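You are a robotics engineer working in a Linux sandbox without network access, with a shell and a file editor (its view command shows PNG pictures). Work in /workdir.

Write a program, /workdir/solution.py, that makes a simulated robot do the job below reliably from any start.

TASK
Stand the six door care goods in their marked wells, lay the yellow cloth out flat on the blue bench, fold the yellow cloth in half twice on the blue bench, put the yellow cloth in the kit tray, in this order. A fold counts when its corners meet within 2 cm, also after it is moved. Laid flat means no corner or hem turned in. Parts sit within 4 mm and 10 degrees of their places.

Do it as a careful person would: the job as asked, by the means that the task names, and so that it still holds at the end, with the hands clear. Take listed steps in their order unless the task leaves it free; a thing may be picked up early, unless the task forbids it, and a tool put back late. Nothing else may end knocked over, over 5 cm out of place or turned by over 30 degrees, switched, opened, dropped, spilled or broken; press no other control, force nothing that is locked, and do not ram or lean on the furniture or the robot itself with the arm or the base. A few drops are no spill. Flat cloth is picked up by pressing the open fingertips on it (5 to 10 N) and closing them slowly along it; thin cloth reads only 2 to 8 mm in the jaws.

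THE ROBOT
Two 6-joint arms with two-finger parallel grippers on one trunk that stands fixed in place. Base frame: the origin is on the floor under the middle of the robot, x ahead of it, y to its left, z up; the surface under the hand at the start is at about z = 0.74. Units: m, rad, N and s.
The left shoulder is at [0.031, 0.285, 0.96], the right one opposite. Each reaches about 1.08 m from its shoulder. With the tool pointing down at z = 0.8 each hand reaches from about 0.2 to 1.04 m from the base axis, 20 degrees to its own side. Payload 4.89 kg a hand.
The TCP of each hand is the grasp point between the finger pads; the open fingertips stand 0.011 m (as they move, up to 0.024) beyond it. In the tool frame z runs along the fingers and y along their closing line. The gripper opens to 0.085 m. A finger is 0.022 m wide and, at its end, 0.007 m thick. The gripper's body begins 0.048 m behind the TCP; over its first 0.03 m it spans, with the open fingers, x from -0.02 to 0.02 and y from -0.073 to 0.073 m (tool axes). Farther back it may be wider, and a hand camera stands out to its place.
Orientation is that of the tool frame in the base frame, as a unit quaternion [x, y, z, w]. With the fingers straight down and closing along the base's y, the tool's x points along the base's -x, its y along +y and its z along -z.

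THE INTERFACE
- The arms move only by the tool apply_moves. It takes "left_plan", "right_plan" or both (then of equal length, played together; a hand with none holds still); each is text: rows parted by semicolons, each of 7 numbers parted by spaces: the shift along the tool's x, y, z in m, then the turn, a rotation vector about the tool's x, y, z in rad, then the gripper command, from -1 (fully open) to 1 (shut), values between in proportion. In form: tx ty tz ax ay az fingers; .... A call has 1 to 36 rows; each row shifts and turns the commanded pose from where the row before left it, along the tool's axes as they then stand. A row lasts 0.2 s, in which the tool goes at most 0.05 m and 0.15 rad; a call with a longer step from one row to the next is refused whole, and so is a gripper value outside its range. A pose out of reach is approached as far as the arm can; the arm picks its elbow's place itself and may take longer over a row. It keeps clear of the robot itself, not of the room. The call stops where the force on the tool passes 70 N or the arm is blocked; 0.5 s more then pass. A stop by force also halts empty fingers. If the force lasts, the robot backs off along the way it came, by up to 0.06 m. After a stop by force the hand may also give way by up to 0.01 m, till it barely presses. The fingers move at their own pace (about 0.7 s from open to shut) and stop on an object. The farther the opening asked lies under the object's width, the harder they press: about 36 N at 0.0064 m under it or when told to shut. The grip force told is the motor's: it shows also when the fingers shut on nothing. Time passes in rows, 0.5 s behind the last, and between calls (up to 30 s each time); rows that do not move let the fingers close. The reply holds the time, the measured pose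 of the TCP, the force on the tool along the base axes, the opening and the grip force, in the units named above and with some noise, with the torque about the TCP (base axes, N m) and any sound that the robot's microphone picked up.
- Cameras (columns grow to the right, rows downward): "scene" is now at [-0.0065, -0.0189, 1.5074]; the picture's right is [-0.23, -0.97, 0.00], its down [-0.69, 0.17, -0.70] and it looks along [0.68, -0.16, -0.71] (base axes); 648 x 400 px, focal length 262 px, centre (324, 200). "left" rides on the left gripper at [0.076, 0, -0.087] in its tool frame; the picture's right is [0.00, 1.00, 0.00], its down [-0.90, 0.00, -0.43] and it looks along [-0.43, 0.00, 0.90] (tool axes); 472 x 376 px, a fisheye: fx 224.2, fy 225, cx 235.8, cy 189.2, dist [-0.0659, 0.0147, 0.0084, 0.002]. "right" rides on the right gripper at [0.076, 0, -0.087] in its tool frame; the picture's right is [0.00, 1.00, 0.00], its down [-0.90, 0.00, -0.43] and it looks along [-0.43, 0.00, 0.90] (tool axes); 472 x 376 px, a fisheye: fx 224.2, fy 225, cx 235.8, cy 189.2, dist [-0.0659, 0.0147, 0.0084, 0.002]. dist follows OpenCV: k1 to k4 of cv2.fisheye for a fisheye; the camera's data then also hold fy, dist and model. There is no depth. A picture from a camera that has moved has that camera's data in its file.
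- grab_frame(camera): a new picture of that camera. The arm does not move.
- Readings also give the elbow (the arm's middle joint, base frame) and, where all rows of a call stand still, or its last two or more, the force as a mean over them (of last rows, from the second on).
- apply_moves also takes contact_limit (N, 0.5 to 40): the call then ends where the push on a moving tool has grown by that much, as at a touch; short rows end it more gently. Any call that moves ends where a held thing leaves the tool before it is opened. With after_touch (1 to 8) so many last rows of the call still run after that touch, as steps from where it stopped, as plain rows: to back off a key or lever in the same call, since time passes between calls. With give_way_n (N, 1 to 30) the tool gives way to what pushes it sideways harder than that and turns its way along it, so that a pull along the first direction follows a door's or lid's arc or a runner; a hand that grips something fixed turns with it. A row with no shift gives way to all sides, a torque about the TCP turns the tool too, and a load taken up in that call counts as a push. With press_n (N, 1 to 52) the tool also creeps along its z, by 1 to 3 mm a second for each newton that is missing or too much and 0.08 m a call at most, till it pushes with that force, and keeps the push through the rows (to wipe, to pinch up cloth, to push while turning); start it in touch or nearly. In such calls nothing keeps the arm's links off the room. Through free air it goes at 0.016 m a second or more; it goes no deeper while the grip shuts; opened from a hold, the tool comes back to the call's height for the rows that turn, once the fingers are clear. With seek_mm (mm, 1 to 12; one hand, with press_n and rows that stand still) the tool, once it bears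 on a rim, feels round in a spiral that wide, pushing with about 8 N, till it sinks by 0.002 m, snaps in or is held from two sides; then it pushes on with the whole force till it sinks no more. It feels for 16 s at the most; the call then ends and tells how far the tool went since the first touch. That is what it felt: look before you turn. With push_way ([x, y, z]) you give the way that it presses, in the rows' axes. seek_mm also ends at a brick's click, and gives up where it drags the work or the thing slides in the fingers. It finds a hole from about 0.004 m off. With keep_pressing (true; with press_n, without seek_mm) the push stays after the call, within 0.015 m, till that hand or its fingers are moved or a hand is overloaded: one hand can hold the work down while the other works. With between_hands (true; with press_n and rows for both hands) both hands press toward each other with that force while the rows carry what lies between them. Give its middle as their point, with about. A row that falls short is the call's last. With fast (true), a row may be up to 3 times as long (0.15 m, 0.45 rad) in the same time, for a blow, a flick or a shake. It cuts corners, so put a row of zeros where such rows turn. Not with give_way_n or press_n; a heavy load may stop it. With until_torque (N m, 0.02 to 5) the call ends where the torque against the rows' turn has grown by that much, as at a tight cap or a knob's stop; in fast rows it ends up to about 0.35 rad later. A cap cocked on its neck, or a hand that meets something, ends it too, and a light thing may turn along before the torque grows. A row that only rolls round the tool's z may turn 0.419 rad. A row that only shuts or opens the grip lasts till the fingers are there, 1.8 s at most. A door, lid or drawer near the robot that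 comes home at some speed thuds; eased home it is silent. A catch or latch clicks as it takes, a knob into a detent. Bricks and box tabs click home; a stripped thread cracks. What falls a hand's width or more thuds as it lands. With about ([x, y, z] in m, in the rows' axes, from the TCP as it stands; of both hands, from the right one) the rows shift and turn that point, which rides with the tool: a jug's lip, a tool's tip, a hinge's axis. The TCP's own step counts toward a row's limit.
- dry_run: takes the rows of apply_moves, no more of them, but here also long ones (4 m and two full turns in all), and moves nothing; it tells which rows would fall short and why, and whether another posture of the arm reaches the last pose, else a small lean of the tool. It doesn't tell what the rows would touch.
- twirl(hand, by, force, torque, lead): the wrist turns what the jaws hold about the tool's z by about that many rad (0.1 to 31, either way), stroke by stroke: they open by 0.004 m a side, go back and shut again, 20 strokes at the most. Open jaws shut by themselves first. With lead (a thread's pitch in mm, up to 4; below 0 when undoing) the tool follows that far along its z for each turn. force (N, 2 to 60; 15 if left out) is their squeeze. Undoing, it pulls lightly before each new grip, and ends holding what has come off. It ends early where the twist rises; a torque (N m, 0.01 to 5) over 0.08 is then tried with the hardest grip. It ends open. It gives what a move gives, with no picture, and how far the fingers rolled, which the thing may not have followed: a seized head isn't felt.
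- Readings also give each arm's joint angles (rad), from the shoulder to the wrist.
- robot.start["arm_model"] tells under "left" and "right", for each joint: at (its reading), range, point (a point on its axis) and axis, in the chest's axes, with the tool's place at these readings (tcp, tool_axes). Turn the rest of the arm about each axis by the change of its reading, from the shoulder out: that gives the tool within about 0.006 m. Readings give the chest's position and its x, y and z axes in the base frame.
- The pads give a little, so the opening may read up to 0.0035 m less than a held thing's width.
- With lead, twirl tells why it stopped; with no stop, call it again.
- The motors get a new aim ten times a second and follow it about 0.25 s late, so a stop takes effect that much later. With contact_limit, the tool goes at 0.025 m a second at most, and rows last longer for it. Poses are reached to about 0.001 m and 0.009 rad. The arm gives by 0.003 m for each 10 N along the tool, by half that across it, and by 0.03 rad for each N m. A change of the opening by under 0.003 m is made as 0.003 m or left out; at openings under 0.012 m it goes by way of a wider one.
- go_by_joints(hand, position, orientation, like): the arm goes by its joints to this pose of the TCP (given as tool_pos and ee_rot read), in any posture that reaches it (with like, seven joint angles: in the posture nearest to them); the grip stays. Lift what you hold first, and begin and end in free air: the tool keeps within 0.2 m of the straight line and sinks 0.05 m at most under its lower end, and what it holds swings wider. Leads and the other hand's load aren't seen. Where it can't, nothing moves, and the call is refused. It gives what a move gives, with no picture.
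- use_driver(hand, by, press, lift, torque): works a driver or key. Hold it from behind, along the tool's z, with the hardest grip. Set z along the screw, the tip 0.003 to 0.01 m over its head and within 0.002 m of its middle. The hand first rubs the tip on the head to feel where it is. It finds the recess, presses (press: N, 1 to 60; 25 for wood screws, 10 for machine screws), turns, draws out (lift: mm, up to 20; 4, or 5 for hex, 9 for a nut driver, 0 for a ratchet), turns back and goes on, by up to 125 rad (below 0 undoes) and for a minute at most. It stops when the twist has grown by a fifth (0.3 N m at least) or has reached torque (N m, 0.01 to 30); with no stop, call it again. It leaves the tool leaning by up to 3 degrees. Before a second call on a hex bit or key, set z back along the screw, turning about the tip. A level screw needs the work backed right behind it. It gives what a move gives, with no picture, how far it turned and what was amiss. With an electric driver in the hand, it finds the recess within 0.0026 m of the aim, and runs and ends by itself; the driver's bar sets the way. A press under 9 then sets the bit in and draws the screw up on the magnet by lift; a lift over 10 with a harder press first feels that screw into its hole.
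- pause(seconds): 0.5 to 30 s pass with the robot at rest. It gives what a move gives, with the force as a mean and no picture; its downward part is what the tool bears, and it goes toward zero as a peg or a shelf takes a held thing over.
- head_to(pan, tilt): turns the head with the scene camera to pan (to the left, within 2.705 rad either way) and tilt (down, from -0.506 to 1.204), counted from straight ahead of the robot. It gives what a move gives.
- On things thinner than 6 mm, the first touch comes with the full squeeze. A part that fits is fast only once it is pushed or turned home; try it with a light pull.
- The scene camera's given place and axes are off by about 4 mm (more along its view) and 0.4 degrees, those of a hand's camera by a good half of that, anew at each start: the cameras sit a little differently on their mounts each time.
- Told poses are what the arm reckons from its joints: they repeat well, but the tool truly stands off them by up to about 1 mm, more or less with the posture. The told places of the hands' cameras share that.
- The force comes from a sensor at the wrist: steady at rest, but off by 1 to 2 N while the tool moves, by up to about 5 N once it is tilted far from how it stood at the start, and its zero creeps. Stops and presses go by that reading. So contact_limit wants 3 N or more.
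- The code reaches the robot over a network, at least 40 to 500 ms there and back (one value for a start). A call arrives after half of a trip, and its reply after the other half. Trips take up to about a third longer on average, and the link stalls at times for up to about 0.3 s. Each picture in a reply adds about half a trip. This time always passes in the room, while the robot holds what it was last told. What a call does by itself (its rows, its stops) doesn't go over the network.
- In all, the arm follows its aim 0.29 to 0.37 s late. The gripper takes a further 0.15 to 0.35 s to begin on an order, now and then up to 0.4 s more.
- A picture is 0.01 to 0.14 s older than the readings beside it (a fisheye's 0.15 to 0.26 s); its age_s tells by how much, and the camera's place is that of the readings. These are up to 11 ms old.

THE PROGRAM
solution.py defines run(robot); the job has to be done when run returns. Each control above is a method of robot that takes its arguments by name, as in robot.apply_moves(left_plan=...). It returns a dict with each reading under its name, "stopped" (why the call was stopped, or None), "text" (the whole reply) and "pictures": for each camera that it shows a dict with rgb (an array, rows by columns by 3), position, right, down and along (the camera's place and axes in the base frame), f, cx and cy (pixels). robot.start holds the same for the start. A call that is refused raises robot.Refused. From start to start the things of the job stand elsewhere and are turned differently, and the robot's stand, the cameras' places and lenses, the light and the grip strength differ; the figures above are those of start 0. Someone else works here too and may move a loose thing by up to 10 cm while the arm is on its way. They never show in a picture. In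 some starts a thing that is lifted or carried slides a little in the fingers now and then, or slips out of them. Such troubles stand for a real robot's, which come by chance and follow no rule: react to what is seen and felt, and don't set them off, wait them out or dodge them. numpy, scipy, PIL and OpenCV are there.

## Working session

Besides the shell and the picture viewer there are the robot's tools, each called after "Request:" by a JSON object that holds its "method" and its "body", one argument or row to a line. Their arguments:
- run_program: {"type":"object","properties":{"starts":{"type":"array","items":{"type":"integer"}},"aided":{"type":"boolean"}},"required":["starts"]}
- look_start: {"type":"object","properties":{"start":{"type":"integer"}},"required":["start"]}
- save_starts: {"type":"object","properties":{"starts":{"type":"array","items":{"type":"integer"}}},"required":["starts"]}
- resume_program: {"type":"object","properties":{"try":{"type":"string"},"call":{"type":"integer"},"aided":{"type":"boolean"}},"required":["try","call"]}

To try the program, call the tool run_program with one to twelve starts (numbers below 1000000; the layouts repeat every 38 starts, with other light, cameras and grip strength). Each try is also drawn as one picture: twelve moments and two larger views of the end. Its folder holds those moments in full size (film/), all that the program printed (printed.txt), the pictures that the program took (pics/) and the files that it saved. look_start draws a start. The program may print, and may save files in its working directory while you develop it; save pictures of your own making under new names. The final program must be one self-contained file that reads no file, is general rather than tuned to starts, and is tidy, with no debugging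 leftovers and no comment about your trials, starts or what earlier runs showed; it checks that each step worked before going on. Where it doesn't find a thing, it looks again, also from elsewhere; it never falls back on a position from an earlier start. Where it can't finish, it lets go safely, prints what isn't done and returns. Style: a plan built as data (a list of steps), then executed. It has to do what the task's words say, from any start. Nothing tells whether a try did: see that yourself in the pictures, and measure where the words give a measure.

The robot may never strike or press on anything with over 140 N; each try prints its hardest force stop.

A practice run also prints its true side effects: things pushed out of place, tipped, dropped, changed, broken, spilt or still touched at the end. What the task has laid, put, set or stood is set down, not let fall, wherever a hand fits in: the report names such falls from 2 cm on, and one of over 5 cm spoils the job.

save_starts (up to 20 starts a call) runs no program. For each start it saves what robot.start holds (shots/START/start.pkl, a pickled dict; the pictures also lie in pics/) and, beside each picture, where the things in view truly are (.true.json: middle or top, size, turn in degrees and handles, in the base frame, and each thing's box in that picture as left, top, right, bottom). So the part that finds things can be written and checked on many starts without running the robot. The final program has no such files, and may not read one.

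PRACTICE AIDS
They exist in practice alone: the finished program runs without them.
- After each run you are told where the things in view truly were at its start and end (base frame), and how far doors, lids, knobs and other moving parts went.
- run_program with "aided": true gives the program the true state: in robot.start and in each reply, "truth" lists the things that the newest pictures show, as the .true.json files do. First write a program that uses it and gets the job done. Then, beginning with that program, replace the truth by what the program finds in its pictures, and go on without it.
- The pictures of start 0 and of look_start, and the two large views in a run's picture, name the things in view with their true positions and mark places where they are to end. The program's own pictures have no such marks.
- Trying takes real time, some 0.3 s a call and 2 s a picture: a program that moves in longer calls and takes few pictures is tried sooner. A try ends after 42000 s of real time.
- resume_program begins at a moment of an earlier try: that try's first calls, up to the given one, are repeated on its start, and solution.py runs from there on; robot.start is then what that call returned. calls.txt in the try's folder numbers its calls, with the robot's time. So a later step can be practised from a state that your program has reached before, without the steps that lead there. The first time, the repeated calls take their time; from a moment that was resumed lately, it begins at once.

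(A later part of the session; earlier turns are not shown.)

View /workdir/pics/m.png

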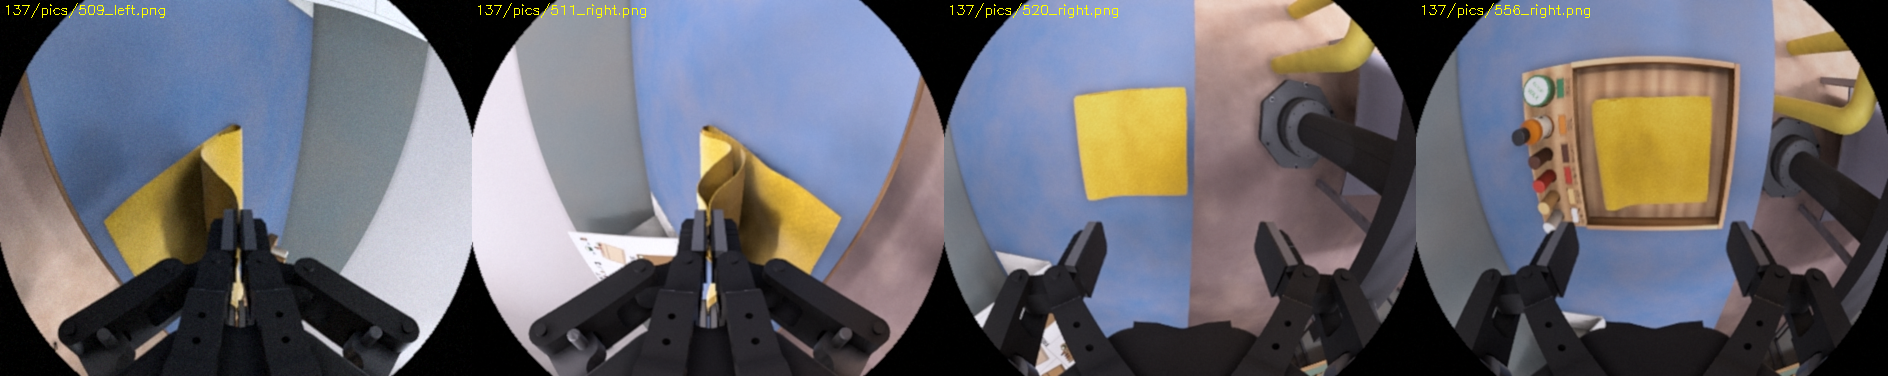

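```bash
cd /workdir; ls; wc -l solution.py src/*
```

```text
__pycache__
build.sh
dev
final.sh
pics
runs
shots
solution.py
src
start0
summ.py
  1357 solution.py
    92 src/a_view.py
   110 src/b_rig.py
   244 src/c_find.py
   398 src/d_goods.py
   485 src/e_cloth.py
    65 src/f_plan.py
  2751 total
```

```bash
cd /workdir; cat src/e_cloth.py
```

```text
CLOTH_SIDE = 0.292
FOLDED = {"wide": (0.5, 1), "long": (1, 0.5), "quarter": (0.5, 0.5)}    # depth and width, in sides
SIDEWAYS = 1.15     # the lean at which the jaws take an edge
OVER_THE_EDGE = (0.565, 0.33, 0), (0.565, 0.20, 0), (0.70, 0.08, 0)


class Outline:
    """The cloth's silhouette on a level plane."""
    STEP = 0.001

    def __init__(self, view, z, window=(0.53, 1.09, -0.66, 0.40), least=0.004, beside=None):
        points = grid(*window, z, self.STEP)
        rgb = cv2.GaussianBlur(view.sample(points), (0, 0), 1.0)
        yellow = is_yellow(rgb) | (view.sample(points, view.pale_yellow) > 0.5) & (points[..., 0] > FRONT + 0.004)
        if beside:
            yellow &= ~ndimage.binary_dilation(beside.ground(points) > BENCH, iterations=15)
        labels, count = ndimage.label(ndimage.binary_closing(ndimage.binary_opening(yellow, iterations=2), iterations=4))
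        if not count:
            raise Trouble("the cloth is not in view")
        core = labels == 1 + np.argmax(np.bincount(labels.ravel())[1:])
        inner, outer = ndimage.binary_erosion(core, iterations=3), ~ndimage.binary_dilation(core, iterations=8)
        tint = rgb @ [0.5, 0.5, -1]
        halfway = sum(tint[tuple(ndimage.distance_transform_edt(~zone, return_distances=False, return_indices=True))]
                      for zone in (inner, outer)) / 2
        mask = ndimage.binary_fill_holes(ndimage.binary_dilation(inner, iterations=8, mask=tint > halfway))
        self.inside = points[mask][:, :2]
        self.area = len(self.inside) * self.STEP ** 2 / CLOTH_SIDE ** 2
        if self.area < least:
            raise Trouble("the cloth is not in view")
        self.middle = self.inside.mean(0)
        rim = max(cv2.findContours(mask.astype(np.uint8), cv2.RETR_EXTERNAL, cv2.CHAIN_APPROX_NONE)[0], key=len)[:, 0]
        self.rim = points[rim[:, 1], rim[:, 0], :2]
        self.fit_sides()

    def fit_sides(self):
        """Corners run near left, far left, far right, near right; side k goes from corner k to the next."""
        self.tips = np.array([self.rim[np.argmax(self.rim @ way)] for way in ((-1, 1), (1, 1), (1, -1), (-1, -1))])
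        lines, self.waves = [], []
        for k in range(4):
            a, b = self.tips[k], self.tips[(k + 1) % 4]
            along = (self.rim - a) @ (b - a) / max((b - a) @ (b - a), 1e-9)
            out = across(unit(b - a + 1e-9))
            edge = self.rim[(abs(along - 0.5) < 0.42) & ((self.rim - self.middle) @ out > 0)]
            edge = edge if len(edge) > 5 else np.array([a, b])
            line = cv2.fitLine(np.float32(edge * 1000), cv2.DIST_HUBER, 2, 0.01, 0.01).ravel().astype(float)
            normal = across(line[:2])
            lines.append((normal, normal @ line[2:] / 1000))
            self.waves.append(np.abs(edge @ normal - lines[-1][1]).max())
        self.corners = np.array([np.linalg.lstsq([lines[k - 1][0], lines[k][0]], [lines[k - 1][1], lines[k][1]], rcond=None)[0]
                                 for k in range(4)])
        self.lengths = np.linalg.norm(np.roll(self.corners, -1, 0) - self.corners, axis=1)
        self.blunt = np.array([np.linalg.norm(self.rim - c, axis=1).min() for c in self.corners])

    def shape(self, slack=1.0):
        if self.area > 1 - 0.015 * slack and self.lengths.min() > CLOTH_SIDE - 0.008 * slack and self.blunt.max() < 0.015:
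            return "flat"
        for name, sides in FOLDED.items():
            if np.allclose(self.lengths / CLOTH_SIDE, 2 * sides, atol=0.1) and self.blunt.max() < 0.02 and max(self.waves) < 0.015:
                return name
        return "loose"

    def is_heap(self):
        return self.area < 0.42 or np.linalg.norm(self.tips[0] - self.tips[3]) < 0.15

    def has_side_turned_in(self):
        return self.lengths[[0, 2]].min() > CLOTH_SIDE - 0.025 and self.lengths[[1, 3]].max() < CLOTH_SIDE - 0.015

    def near_corners(self):
        """Left and right. A flat cloth's are placed by its whole square, a sharp one by its sides, a ragged one by its tip."""
        if self.shape(1.5) == "flat":
            a, b, c, d = self.corners
            half = unit(a + b - c - d + across(b + c - a - d)) * CLOTH_SIDE / 2
            return [self.corners.mean(0) + across(half) + s * half for s in (1, -1)]
        return [self.corners[k] if np.linalg.norm(self.corners[k] - self.tips[k]) < 0.006 else self.tips[k] for k in (0, 3)]

    def pinch_spots(self, pleated, deeper):
        """Left and right: inside the tips of a heap's near end, or on the outermost pleats of one that has been drawn."""
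        back, outward, inward, inset = (0.12, 3, 1, 0.028) if pleated else (0.05, 1, 0.5, 0.021)
        end = self.inside[self.inside[:, 0] < self.inside[:, 0].min() + 0.06].mean(0)
        way = unit(end - self.middle - 0.01 * X[:2])
        rim = self.rim[self.rim @ way > (self.rim @ way).max() - back]
        return [rim[np.argmax(rim @ (way + outward * side))] - (inset + deeper) * unit(way + inward * side)
                for side in (-across(way), across(way))]


def find_cloth(view, z, tray):
    """The cloth beside the tray, or else in it."""
    try:
        return Outline(view, z, least=0.08, beside=tray)
    except Trouble:
        return Outline(view, z, least=0.08)


def on_bench(spots, margin):
    return np.maximum(spots, (FRONT + margin, -np.inf))


def check_grip(rig, layers=1):
    if min(rig.width(h) for h in HANDS) < (0.0006 if layers == 1 else 0.0017):
        raise Trouble("a hand has missed the cloth or a layer of it")


class Pair:
    """Both hands side by side. xy is the middle between the fingertips, span runs from there to the left ones.

    height counts from the bench, lean points the fingers ahead, splay leans each wrist away from the other,
    turn swings the whole pair to the left, and alike puts both cameras on the left instead of outside.
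    """

    def __init__(self, rig, left, right, **state):
        self.rig = rig
        self.bite = 0.0     # how far from the hem's edge the fingertips hold it
        span = (np.asarray(left) - right) / 2
        self.state = dict(xy=np.asarray(left) - span, span=span, height=0.13, lean=0.0, splay=(0.0, 0.0),
                          turn=0.0, alike=False, gap=0.0) | state

    @staticmethod
    def pose(hand, xy, span, height, lean, splay, turn, alike, gap):
        line = at(heading(np.clip(np.arctan2(span[1], span[0]), 1.15, np.pi - 1.15) + turn))
        out = SIDE[hand] * line
        tilt = Rot.from_rotvec(-lean * line) * Rot.from_rotvec(np.cross(Z, out) * splay[hand == "right"])
        camera = line if alike else out
        R = tilt.as_matrix() @ np.column_stack([camera, np.cross(camera, Z), -Z])
        tips = at(xy, BENCH + height) + SIDE[hand] * Rot.from_euler("z", turn).apply(at(span))
        return tips - R[:, 2] * tip_reach(gap), R, gap

    def go(self, *stations, **options):
        ways = {h: [] for h in HANDS}
        for station in stations:
            self.state.update(station)
            for h in HANDS:
                ways[h].append(self.pose(h, **self.state))
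        return self.rig.move(ways, **options)

    def follow(self, y, *stations, **options):
        """Stations given as (x, height, lean)."""
        self.go(*[dict(xy=(x, y), height=height, lean=lean) for x, height, lean in stations], **options)

    def set_gap(self, gap):
        self.rig.set_gap(HANDS, gap)
        self.state["gap"] = gap

    def squared(self, slack=0.001):
        """The span that the hands have now, turned along y."""
        left, right = (p + R[:, 2] * tip_reach(0) for p, R in (self.rig.pose(h) for h in HANDS))
        return Y[:2] * (np.linalg.norm((left - right)[:2]) / 2 - slack)

    def pinch(self):
        """Presses the open fingertips on the cloth and closes them slowly."""
        self.go(dict(height=0.05), dict(height=0.01))
        self.rig.hold_still(HANDS, 4, press_n=7)
        self.rig.hold_still(HANDS, 4, gap=0.0, press_n=7)
        self.state["gap"] = 0.0
        for hand in HANDS:
            if self.rig.now[hand + "_grasp_force"] < 12:
                self.rig.set_gap([hand], self.rig.width(hand) + 0.004)
                self.rig.set_gap([hand], 0.0)
        check_grip(self.rig)

    def drag(self, left, right):
        """Presses the shut fingertips on the cloth and slides them to these places."""
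        self.go(dict(gap=0.0), dict(height=0.03))
        self.go(dict(height=0.002), speed=0.1)
        self.rig.hold_still(HANDS, 3, press_n=4)
        self.rig.move({h: [(self.rig.aim[h][0] + at(goal - self.state["xy"] - SIDE[h] * self.state["span"]),)]
                       for h, goal in zip(HANDS, (left, right))}, speed=0.06, press_n=4)
        self.go(dict(xy=(left + right) / 2, span=(left - right) / 2, height=0.05))

    def scoop(self, overhang, comb):
        """Lifts the hem that droops over the bench's edge with the lower fingers, on an arc, and shuts the jaws on it.
        Half shut, they first run outward along it by comb, which lays curled corners out."""
        y, span, face = self.state["xy"][1], self.state["span"], FRONT - 0.0025 - 0.011 * np.sin(max(self.state["splay"]))

        def lower_tip(back, height, gap=0.06):
            return dict(xy=(face - back + gap / 2 * np.cos(SIDEWAYS), y), height=height + gap / 2 * np.sin(SIDEWAYS),
                        span=span - comb * Y[:2], gap=gap, lean=SIDEWAYS)

        self.go(dict(xy=(FRONT - 0.03, y), height=0.13, lean=0.5, gap=0.06), lower_tip(0.045, 0.05), lower_tip(0.045, -0.034))
        for back in (0.0035, 0.007, 0.009):
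            arc = max(back, min(overhang - 0.01, 0.008))
            self.go(lower_tip(0.02, -0.034), lower_tip(0, -0.034), speed=0.1)
            self.go(lower_tip(0, -0.02), lower_tip(arc, -0.006), lower_tip(arc, 0), lower_tip(back, 0.004), speed=0.05)
            self.go(lower_tip(back, 0.004, 0.014), rows=7)
            if comb:
                self.set_gap(0.007)
                self.go(dict(span=span), speed=0.02)
            self.set_gap(0.0)
            if max(self.rig.width(h) for h in HANDS) < 0.0065 or back > 0.008:
                break
            self.set_gap(0.06)
        self.bite = self.state["xy"][0] - FRONT + overhang - 0.002

    def stretch(self):
        """Pulls the held edge taut."""
        self.go(dict(span=(CLOTH_SIDE / 2 + 0.04) * Y[:2]), contact_limit=3)
        check_grip(self.rig)
        span = self.squared(0.003)
        self.state.update(span=span, splay=(0, 0) if span[1] > 0.1 else (0.25, 0.25))

    def loosen(self, gap):
        self.set_gap(max(gap, *(self.rig.width(h) + 0.008 for h in HANDS)))

    def slide_off(self, gap, outward):
        """Opens a little and slides the hands apart, off the cloth, so that their pulls on it cancel."""
        self.loosen(gap)
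        self.go(dict(span=self.state["span"] + outward * Y[:2], height=self.state["height"] + 0.007), speed=0.06)

    def withdraw(self, gap=0.04):
        """Draws the fingers back along their length, opens them to this gap and lifts them."""
        self.rig.move({h: [(self.rig.aim[h][0] - 0.05 * self.rig.aim[h][1][:, 2],)] for h in HANDS}, speed=0.12)
        self.set_gap(gap)
        self.rig.move({h: [(self.rig.aim[h][0] + 0.05 * Z,)] for h in HANDS})


def lies_in_tray(job):
    return np.linalg.norm(job.cloth.middle - job.tray.point(*Tray.BAY)[:2]) < 0.035


def survey(job, x=0.76, y=LANE, top=0.001, height=0.29):
    """Looks at the cloth from above this place, or from where it turns out to be, and notes its shape."""
    rig = job.rig
    for elsewhere in (LANE - 0.24, LANE + 0.08, LANE):
        rig.move({"left": [(np.array([0.60, LANE + 0.27, 0.96]), upright(-np.pi / 2), 0.05)],
                  "right": [(np.array([x, y, BENCH + height]), upright(np.pi / 2), OPEN)]})
        view = rig.look("right")
        with suppress(Trouble):
            job.cloth = find_cloth(view, BENCH + top, job.tray)
            if DEV: show(job.cloth)
            elsewhere = min(job.cloth.middle[1], LANE + 0.08)
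            if abs(elsewhere - y) < 0.11:
                job.shape = job.shape if lies_in_tray(job) else job.cloth.shape(1 if job.attempt < 2 else 1.5)
                return job.cloth
        y = elsewhere
    raise Trouble("the cloth is not in view")


def expect(job, shape):
    if job.shape != shape:
        raise Trouble(f"the cloth lies {job.shape}, not {shape}")


def pinch_and_draw(pair):
    """Pinches the cloth, pulls the pinches apart and draws the cloth over the bench's front edge."""
    pair.pinch()
    pair.go(dict(height=0.08), dict(xy=(0.68, LANE), height=0.33, span=pair.squared()), dict(turn=0.0))
    pair.stretch()
    pair.follow(LANE, *OVER_THE_EDGE, (0.87, 0.04, 0.15), (0.87, 0.02, 0.15), speed=0.2)
    pair.loosen(0.03)
    pair.withdraw(OPEN)


def open_heap(job):
    """Takes a heap at two places near its end, with room left between the fingers."""
    above = np.clip(job.cloth.middle + [-0.04, 0.04], (0.62, -0.3), (0.82, 0.0))
    spots = survey(job, *above, top=0.012, height=0.24).pinch_spots(job.pleated, 0.007 * (job.attempt % 3))
    pair = Pair(job.rig, *on_bench(spots, 0.03), splay=(0.35, 0.35), gap=0.045)
    span = np.maximum(pair.state["span"], (-np.inf, 0.023))
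    pair.go(dict(span=span + 0.07 * Y[:2]), dict(span=span))
    pinch_and_draw(pair)
    job.pleated = True


def draw_by_side(job):
    """Takes the cloth by its right side, so that hems turned in at the sides come to lie near and far."""
    far, front = job.cloth.corners[2:]
    line = unit(front - far)
    spots = front - 0.022 * line - 0.028 * across(line), far + 0.022 * line - 0.028 * across(line)
    pair = Pair(job.rig, *spots, splay=(0.15, 0.0), turn=np.pi / 2, alike=True, gap=0.045)
    pair.state["span"] = -across(pair.state["span"])
    pair.go(dict(xy=(0.72, LANE), height=0.2, turn=0.0), dict(xy=np.mean(spots, 0), height=0.13, turn=np.pi / 2))
    pinch_and_draw(pair)


def lane_for(half):
    """Where a cloth of this half width is worked on."""
    return LANE + max(0, CLOTH_SIDE / 2 - half) / 2


def take_near_edge(job, overhang, layers=1, alike=False):
    """Drags the near edge out over the bench's front edge and takes it there by its ends."""
    left, right = job.cloth.near_corners()
    overhang += 0.003 * (job.attempt % 3)
    half, line = np.linalg.norm(left - right) / 2, unit(left - right)
    inward, splay = -across(line) * (overhang + 0.016), 0.22 * (half < 0.105)
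    pair = Pair(job.rig, *on_bench([left + inward - 0.018 * line, right + inward + 0.018 * line], 0.01), splay=(splay, splay))
    y = np.clip(pair.state["xy"][1], lane_for(half) - 0.015, lane_for(half) + 0.015)
    pair.drag(*[np.array([FRONT + 0.014, y + s * (half - 0.018)]) for s in (1, -1)])
    if DEV: DEV("gdrag")
    pair.state.update(span=(half - 0.015) * Y[:2], alike=alike)
    pair.scoop(overhang, 0.014 * (layers == 1 and half > 0.12))
    if DEV: print("BITE", pair.bite, pair.state["xy"][0]); DEV("gbit")
    check_grip(job.rig, layers)
    return pair


def hang(pair, y):
    pair.follow(y, (0.60, 0.09, 0.9), (0.70, 0.33, 0.0))
    check_grip(pair.rig)


def draw_out(job):
    """Hangs the cloth by its near corners and draws it back on to the bench over the front edge."""
    pair = take_near_edge(job, 0.014)
    hang(pair, LANE)
    if pair.state["span"][1] < CLOTH_SIDE / 2 - 0.018:
        pair.stretch()
    pair.follow(LANE, *OVER_THE_EDGE, (0.855, 0.07, 0.0), (0.875, 0.03, 0.05), speed=0.18)
    check_grip(job.rig)
    pair.loosen(0.016)
    pair.follow(LANE, (0.908, 0.018, 0.25), speed=0.08)
    pair.go(dict(gap=0.04, height=0.04), dict(xy=(0.86, LANE), height=0.12))


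def close_corners(job):
    """Looks at the near corners from straight above. Gives where they begin and how much the blunter one lacks."""
    left, right = job.cloth.near_corners()
    Pair(job.rig, left - 0.035 * Y[:2], right + 0.035 * Y[:2], height=0.11, gap=0.05).go({})
    ends, lacks = [], []
    for hand, k, (x, y) in zip(HANDS, (0, 3), (left, right)):
        window = x - 0.03, x + 0.075, *sorted((y + 0.03 * SIDE[hand], y - 0.075 * SIDE[hand]))
        part = Outline(job.rig.look(hand), BENCH + 0.001, window)
        ends.append(part.corners[k] + part.blunt[k] * unit(job.cloth.middle - part.corners[k]))
        lacks.append(part.blunt[k])
    if DEV: print("CLOSE", np.round(ends, 4).tolist(), np.round(lacks, 4))
    return ends, max(lacks)


def smooth_corners(job, ends):
    """Strokes the near corners outward, just clear of the cloth; a rise on the way turns a flap up and over."""
    def inside(distance, height):
        left, right = (end + distance * unit(job.cloth.middle - end) for end in ends)
        return dict(xy=(left + right) / 2, span=(left - right) / 2, height=height)

    pair = Pair(job.rig, *ends)
    pair.go(inside(0.035, 0.08), inside(0.035, 0.03))
    pair.go(inside(0.035, 0.006), speed=0.05)
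    pair.go(inside(0.018, 0.006), inside(0.01, 0.009), inside(0, 0.006), inside(-0.012, 0.003), speed=0.02)
    pair.go(inside(-0.012, 0.08))


def lies_flat(job):
    """Looks at the cloth, then closely at its near corners, and smooths them where they curl. A corner that
    three more draws have not opened is left as it is."""
    survey(job)
    if job.shape != "flat":
        return False
    if DEV: tag("close")
    ends, lack = close_corners(job)
    if lack > 0.007:
        smooth_corners(job, ends)
        if DEV: tag("smoothed")
        survey(job)
        ends, lack = close_corners(job)
    sharp = lack < (0.007 if job.redraws else 0.0045) and job.cloth.blunt[1:3].max() < 0.007
    stuck = job.shape == "flat" and job.redraws > 2
    if not sharp:
        print("Not done well: a corner of the cloth stays turned in" if stuck else "a corner of the cloth is not flat yet")
    return stuck or job.shape == "flat" and sharp


def spread(job):
    """Works on the cloth as its outline calls for, till it lies flat."""
    for _ in range(3):
        if lies_flat(job):
            return
        job.redraws += job.shape == "flat"
        if DEV: tag("g")
        (open_heap if job.cloth.is_heap() else draw_by_side if job.cloth.has_side_turned_in() else draw_out)(job)
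        if DEV: tag("r")
    if not lies_flat(job):
        raise Trouble("the cloth does not lie flat yet")


def double_over(pair):
    """Draws the hanging cloth just on to the bench and brings the held hem back over the other. Gives that one's ends."""
    rig, span, hem = pair.rig, pair.state["span"][1], FRONT + 0.014
    y = lane_for(span + 0.015)
    hang(pair, y)
    pair.follow(y, *OVER_THE_EDGE, (hem + 0.2, 0.055, 0), speed=0.18)
    pair.follow(y, (hem + CLOTH_SIDE - pair.bite - 0.015, 0.05, 0), speed=0.1)
    pair.follow(y, (hem + 0.216, 0.10, 0.2), (hem + 0.146, 0.12, 0.45), (hem + 0.05, 0.06, 1.05), speed=0.12)
    check_grip(rig)
    below = []
    for hand, corner in zip(HANDS, (0, 3)):
        due = tip = np.array([hem, y + SIDE[hand] * (span + 0.015)])
        with suppress(Trouble):
            tip = Outline(rig.look(hand), BENCH, (hem - 0.03, hem + 0.08, due[1] - 0.05, due[1] + 0.05)).tips[corner]
        if DEV: print("BELOW", tip, "due", due)
        below.append(due + np.clip(tip - due, -0.025, 0.025))
    return np.array(below)


def lay_hem(pair, left, right):
    """Lays the held hem down between these places and lets go."""
    goal = (left + right) / 2 + pair.bite * X[:2]
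    pair.go(dict(xy=goal + [0.015, 0], height=0.032, lean=1.1, span=unit(left - right) * pair.state["span"][1]),
            dict(xy=goal, height=0.021), speed=0.08)
    pair.loosen(0.012)
    pair.withdraw()
    pair.go(dict(xy=(0.6, LANE), height=0.18, span=0.14 * Y[:2], lean=0.0, splay=(0, 0)))


def first_fold(job):
    if DEV: tag("gf1")
    pair = take_near_edge(job, 0.017)
    lay_hem(pair, *(double_over(pair) - 0.003 * X[:2]))
    if DEV: tag("fold1")
    survey(job, 0.66, top=0.003)
    expect(job, "wide")


def turn_lengthwise(job):
    """Lifts the once folded cloth by its paired corners and lays it down with a short side along the front edge."""
    if DEV: tag("gturn")
    pair = take_near_edge(job, 0.017, layers=2, alike=True)
    x, y = FRONT + pair.state["span"][1] + 0.02, LANE - 0.016
    pair.follow(pair.state["xy"][1], (0.60, 0.07, 0.9), (0.68, 0.18, 0.45), speed=0.18)
    pair.go(*[dict(xy=(x, y + 0.05 * k), turn=k * np.pi / 6) for k in (1, 2, 3)])
    check_grip(job.rig)
    pair.go(*[dict(xy=(x, y + back), height=height, lean=lean)
              for back, height, lean in ((0.15, 0.14, 0.45), (0.11, 0.115, 0.45), (0.05, 0.065, 0.5), (0, 0.018, 0.6))], speed=0.12)
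    check_grip(job.rig)
    pair.slide_off(0.014, 0.03)
    pair.go(dict(xy=(x, y - 0.012), height=0.045, lean=0.2), speed=0.08)
    pair.go(dict(xy=(x, y + 0.02), height=0.14, gap=0.04, span=0.145 * Y[:2]), dict(xy=(0.68, LANE), height=0.18, turn=0.0, lean=0.0))
    if DEV: tag("fold1t")
    survey(job, 0.66, top=0.003)
    expect(job, "long")


def second_fold(job):
    """Folds by the free corners, on the right. A lower half that is too wide shows that its layers have shifted."""
    if DEV: tag("gf2")
    pair = take_near_edge(job, 0.018, layers=2)
    left, right = double_over(pair)
    if left[1] - right[1] > CLOTH_SIDE / 2 + 0.005:
        print("Not done well: the cloth's layers have shifted, so its corners may not meet")
    lay_hem(pair, np.array([left[0], right[1] + CLOTH_SIDE / 2 - 0.002]), right)
    if DEV: tag("fold2")
    survey(job, 0.61, LANE + 0.04, top=0.004, height=0.2)
    expect(job, "quarter")


def stow(job):
    """Lifts the folded cloth by its corners and lays it in the tray's bay, the crease first."""
    if lies_in_tray(job):
        return
    if DEV: tag("gstow")
    pair = take_near_edge(job, 0.021, layers=4)
    pair.follow(pair.state["xy"][1], (0.60, 0.07, 0.9), (0.68, 0.2, 0.8), speed=0.15)
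    x, y, _ = job.tray.point(*Tray.BAY)
    pair.follow(y, (x + 0.02, 0.2, 0.8), (x + 0.1, 0.18, 0.8), speed=0.15)
    check_grip(job.rig)
    pair.follow(y, (x + 0.1, 0.15, 0.8), (x + 0.06, 0.115, 0.7), (x - 0.005, 0.06, 0.6), (x - 0.055, 0.022, 0.6), speed=0.12)
    pair.slide_off(0.016, 0.027)
    if DEV: DEV("gslid")
    pair.withdraw()
    pair.go(dict(xy=(0.66, y + 0.13), height=0.18, span=0.12 * Y[:2], lean=0.3, splay=(0.1, 0)))
    if DEV: tag("end")
    survey(job, x, y, top=0.016, height=0.2)
    if not lies_in_tray(job):
        raise Trouble("the cloth does not lie in the tray")


def regain_cloth(job):
    """After a mishap: a cloth that hangs is drawn on to the bench, and a folded one that overhangs is dragged back."""
    rig, was_loose = job.rig, job.shape == "loose"
    tips = [p + R[:, 2] * tip_reach(rig.gap[h]) for h in HANDS for p, R in [rig.pose(h)]]
    pair = Pair(rig, tips[0][:2], tips[1][:2], splay=(0.3, 0.3), alike=attitude(rig.pose("right")[1])[2] < np.pi / 4)
    if any(rig.gap[h] == 0 and rig.width(h) > 0.0006 and tip[2] > BENCH + 0.08 for h, tip in zip(HANDS, tips)):
        pair.go(dict(xy=(0.70, LANE), height=0.33, span=np.clip(pair.squared(), 0, 0.14)))
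        pair.follow(LANE, *OVER_THE_EDGE, (0.87, 0.02, 0.15))
    if min(rig.aim[h][0][2] for h in HANDS) < BENCH + 0.15:
        with suppress(Trouble):
            pair.loosen(0.03)
            pair.withdraw()
    cloth = survey(job, 0.7)
    if not was_loose and cloth.inside[:, 0].min() < FRONT - 0.004 and cloth.tips[1:3, 0].max() < 0.895:
        if DEV: tag("gback")
        spots = cloth.tips[1:3] - [[0.025, 0.02], [0.025, -0.02]]
        splay = 0.22 * (spots[0, 1] - spots[1, 1] < 0.18)
        Pair(rig, *spots, splay=(splay, splay)).drag(*(spots + 0.036 * X[:2]))
        survey(job, 0.7)
```

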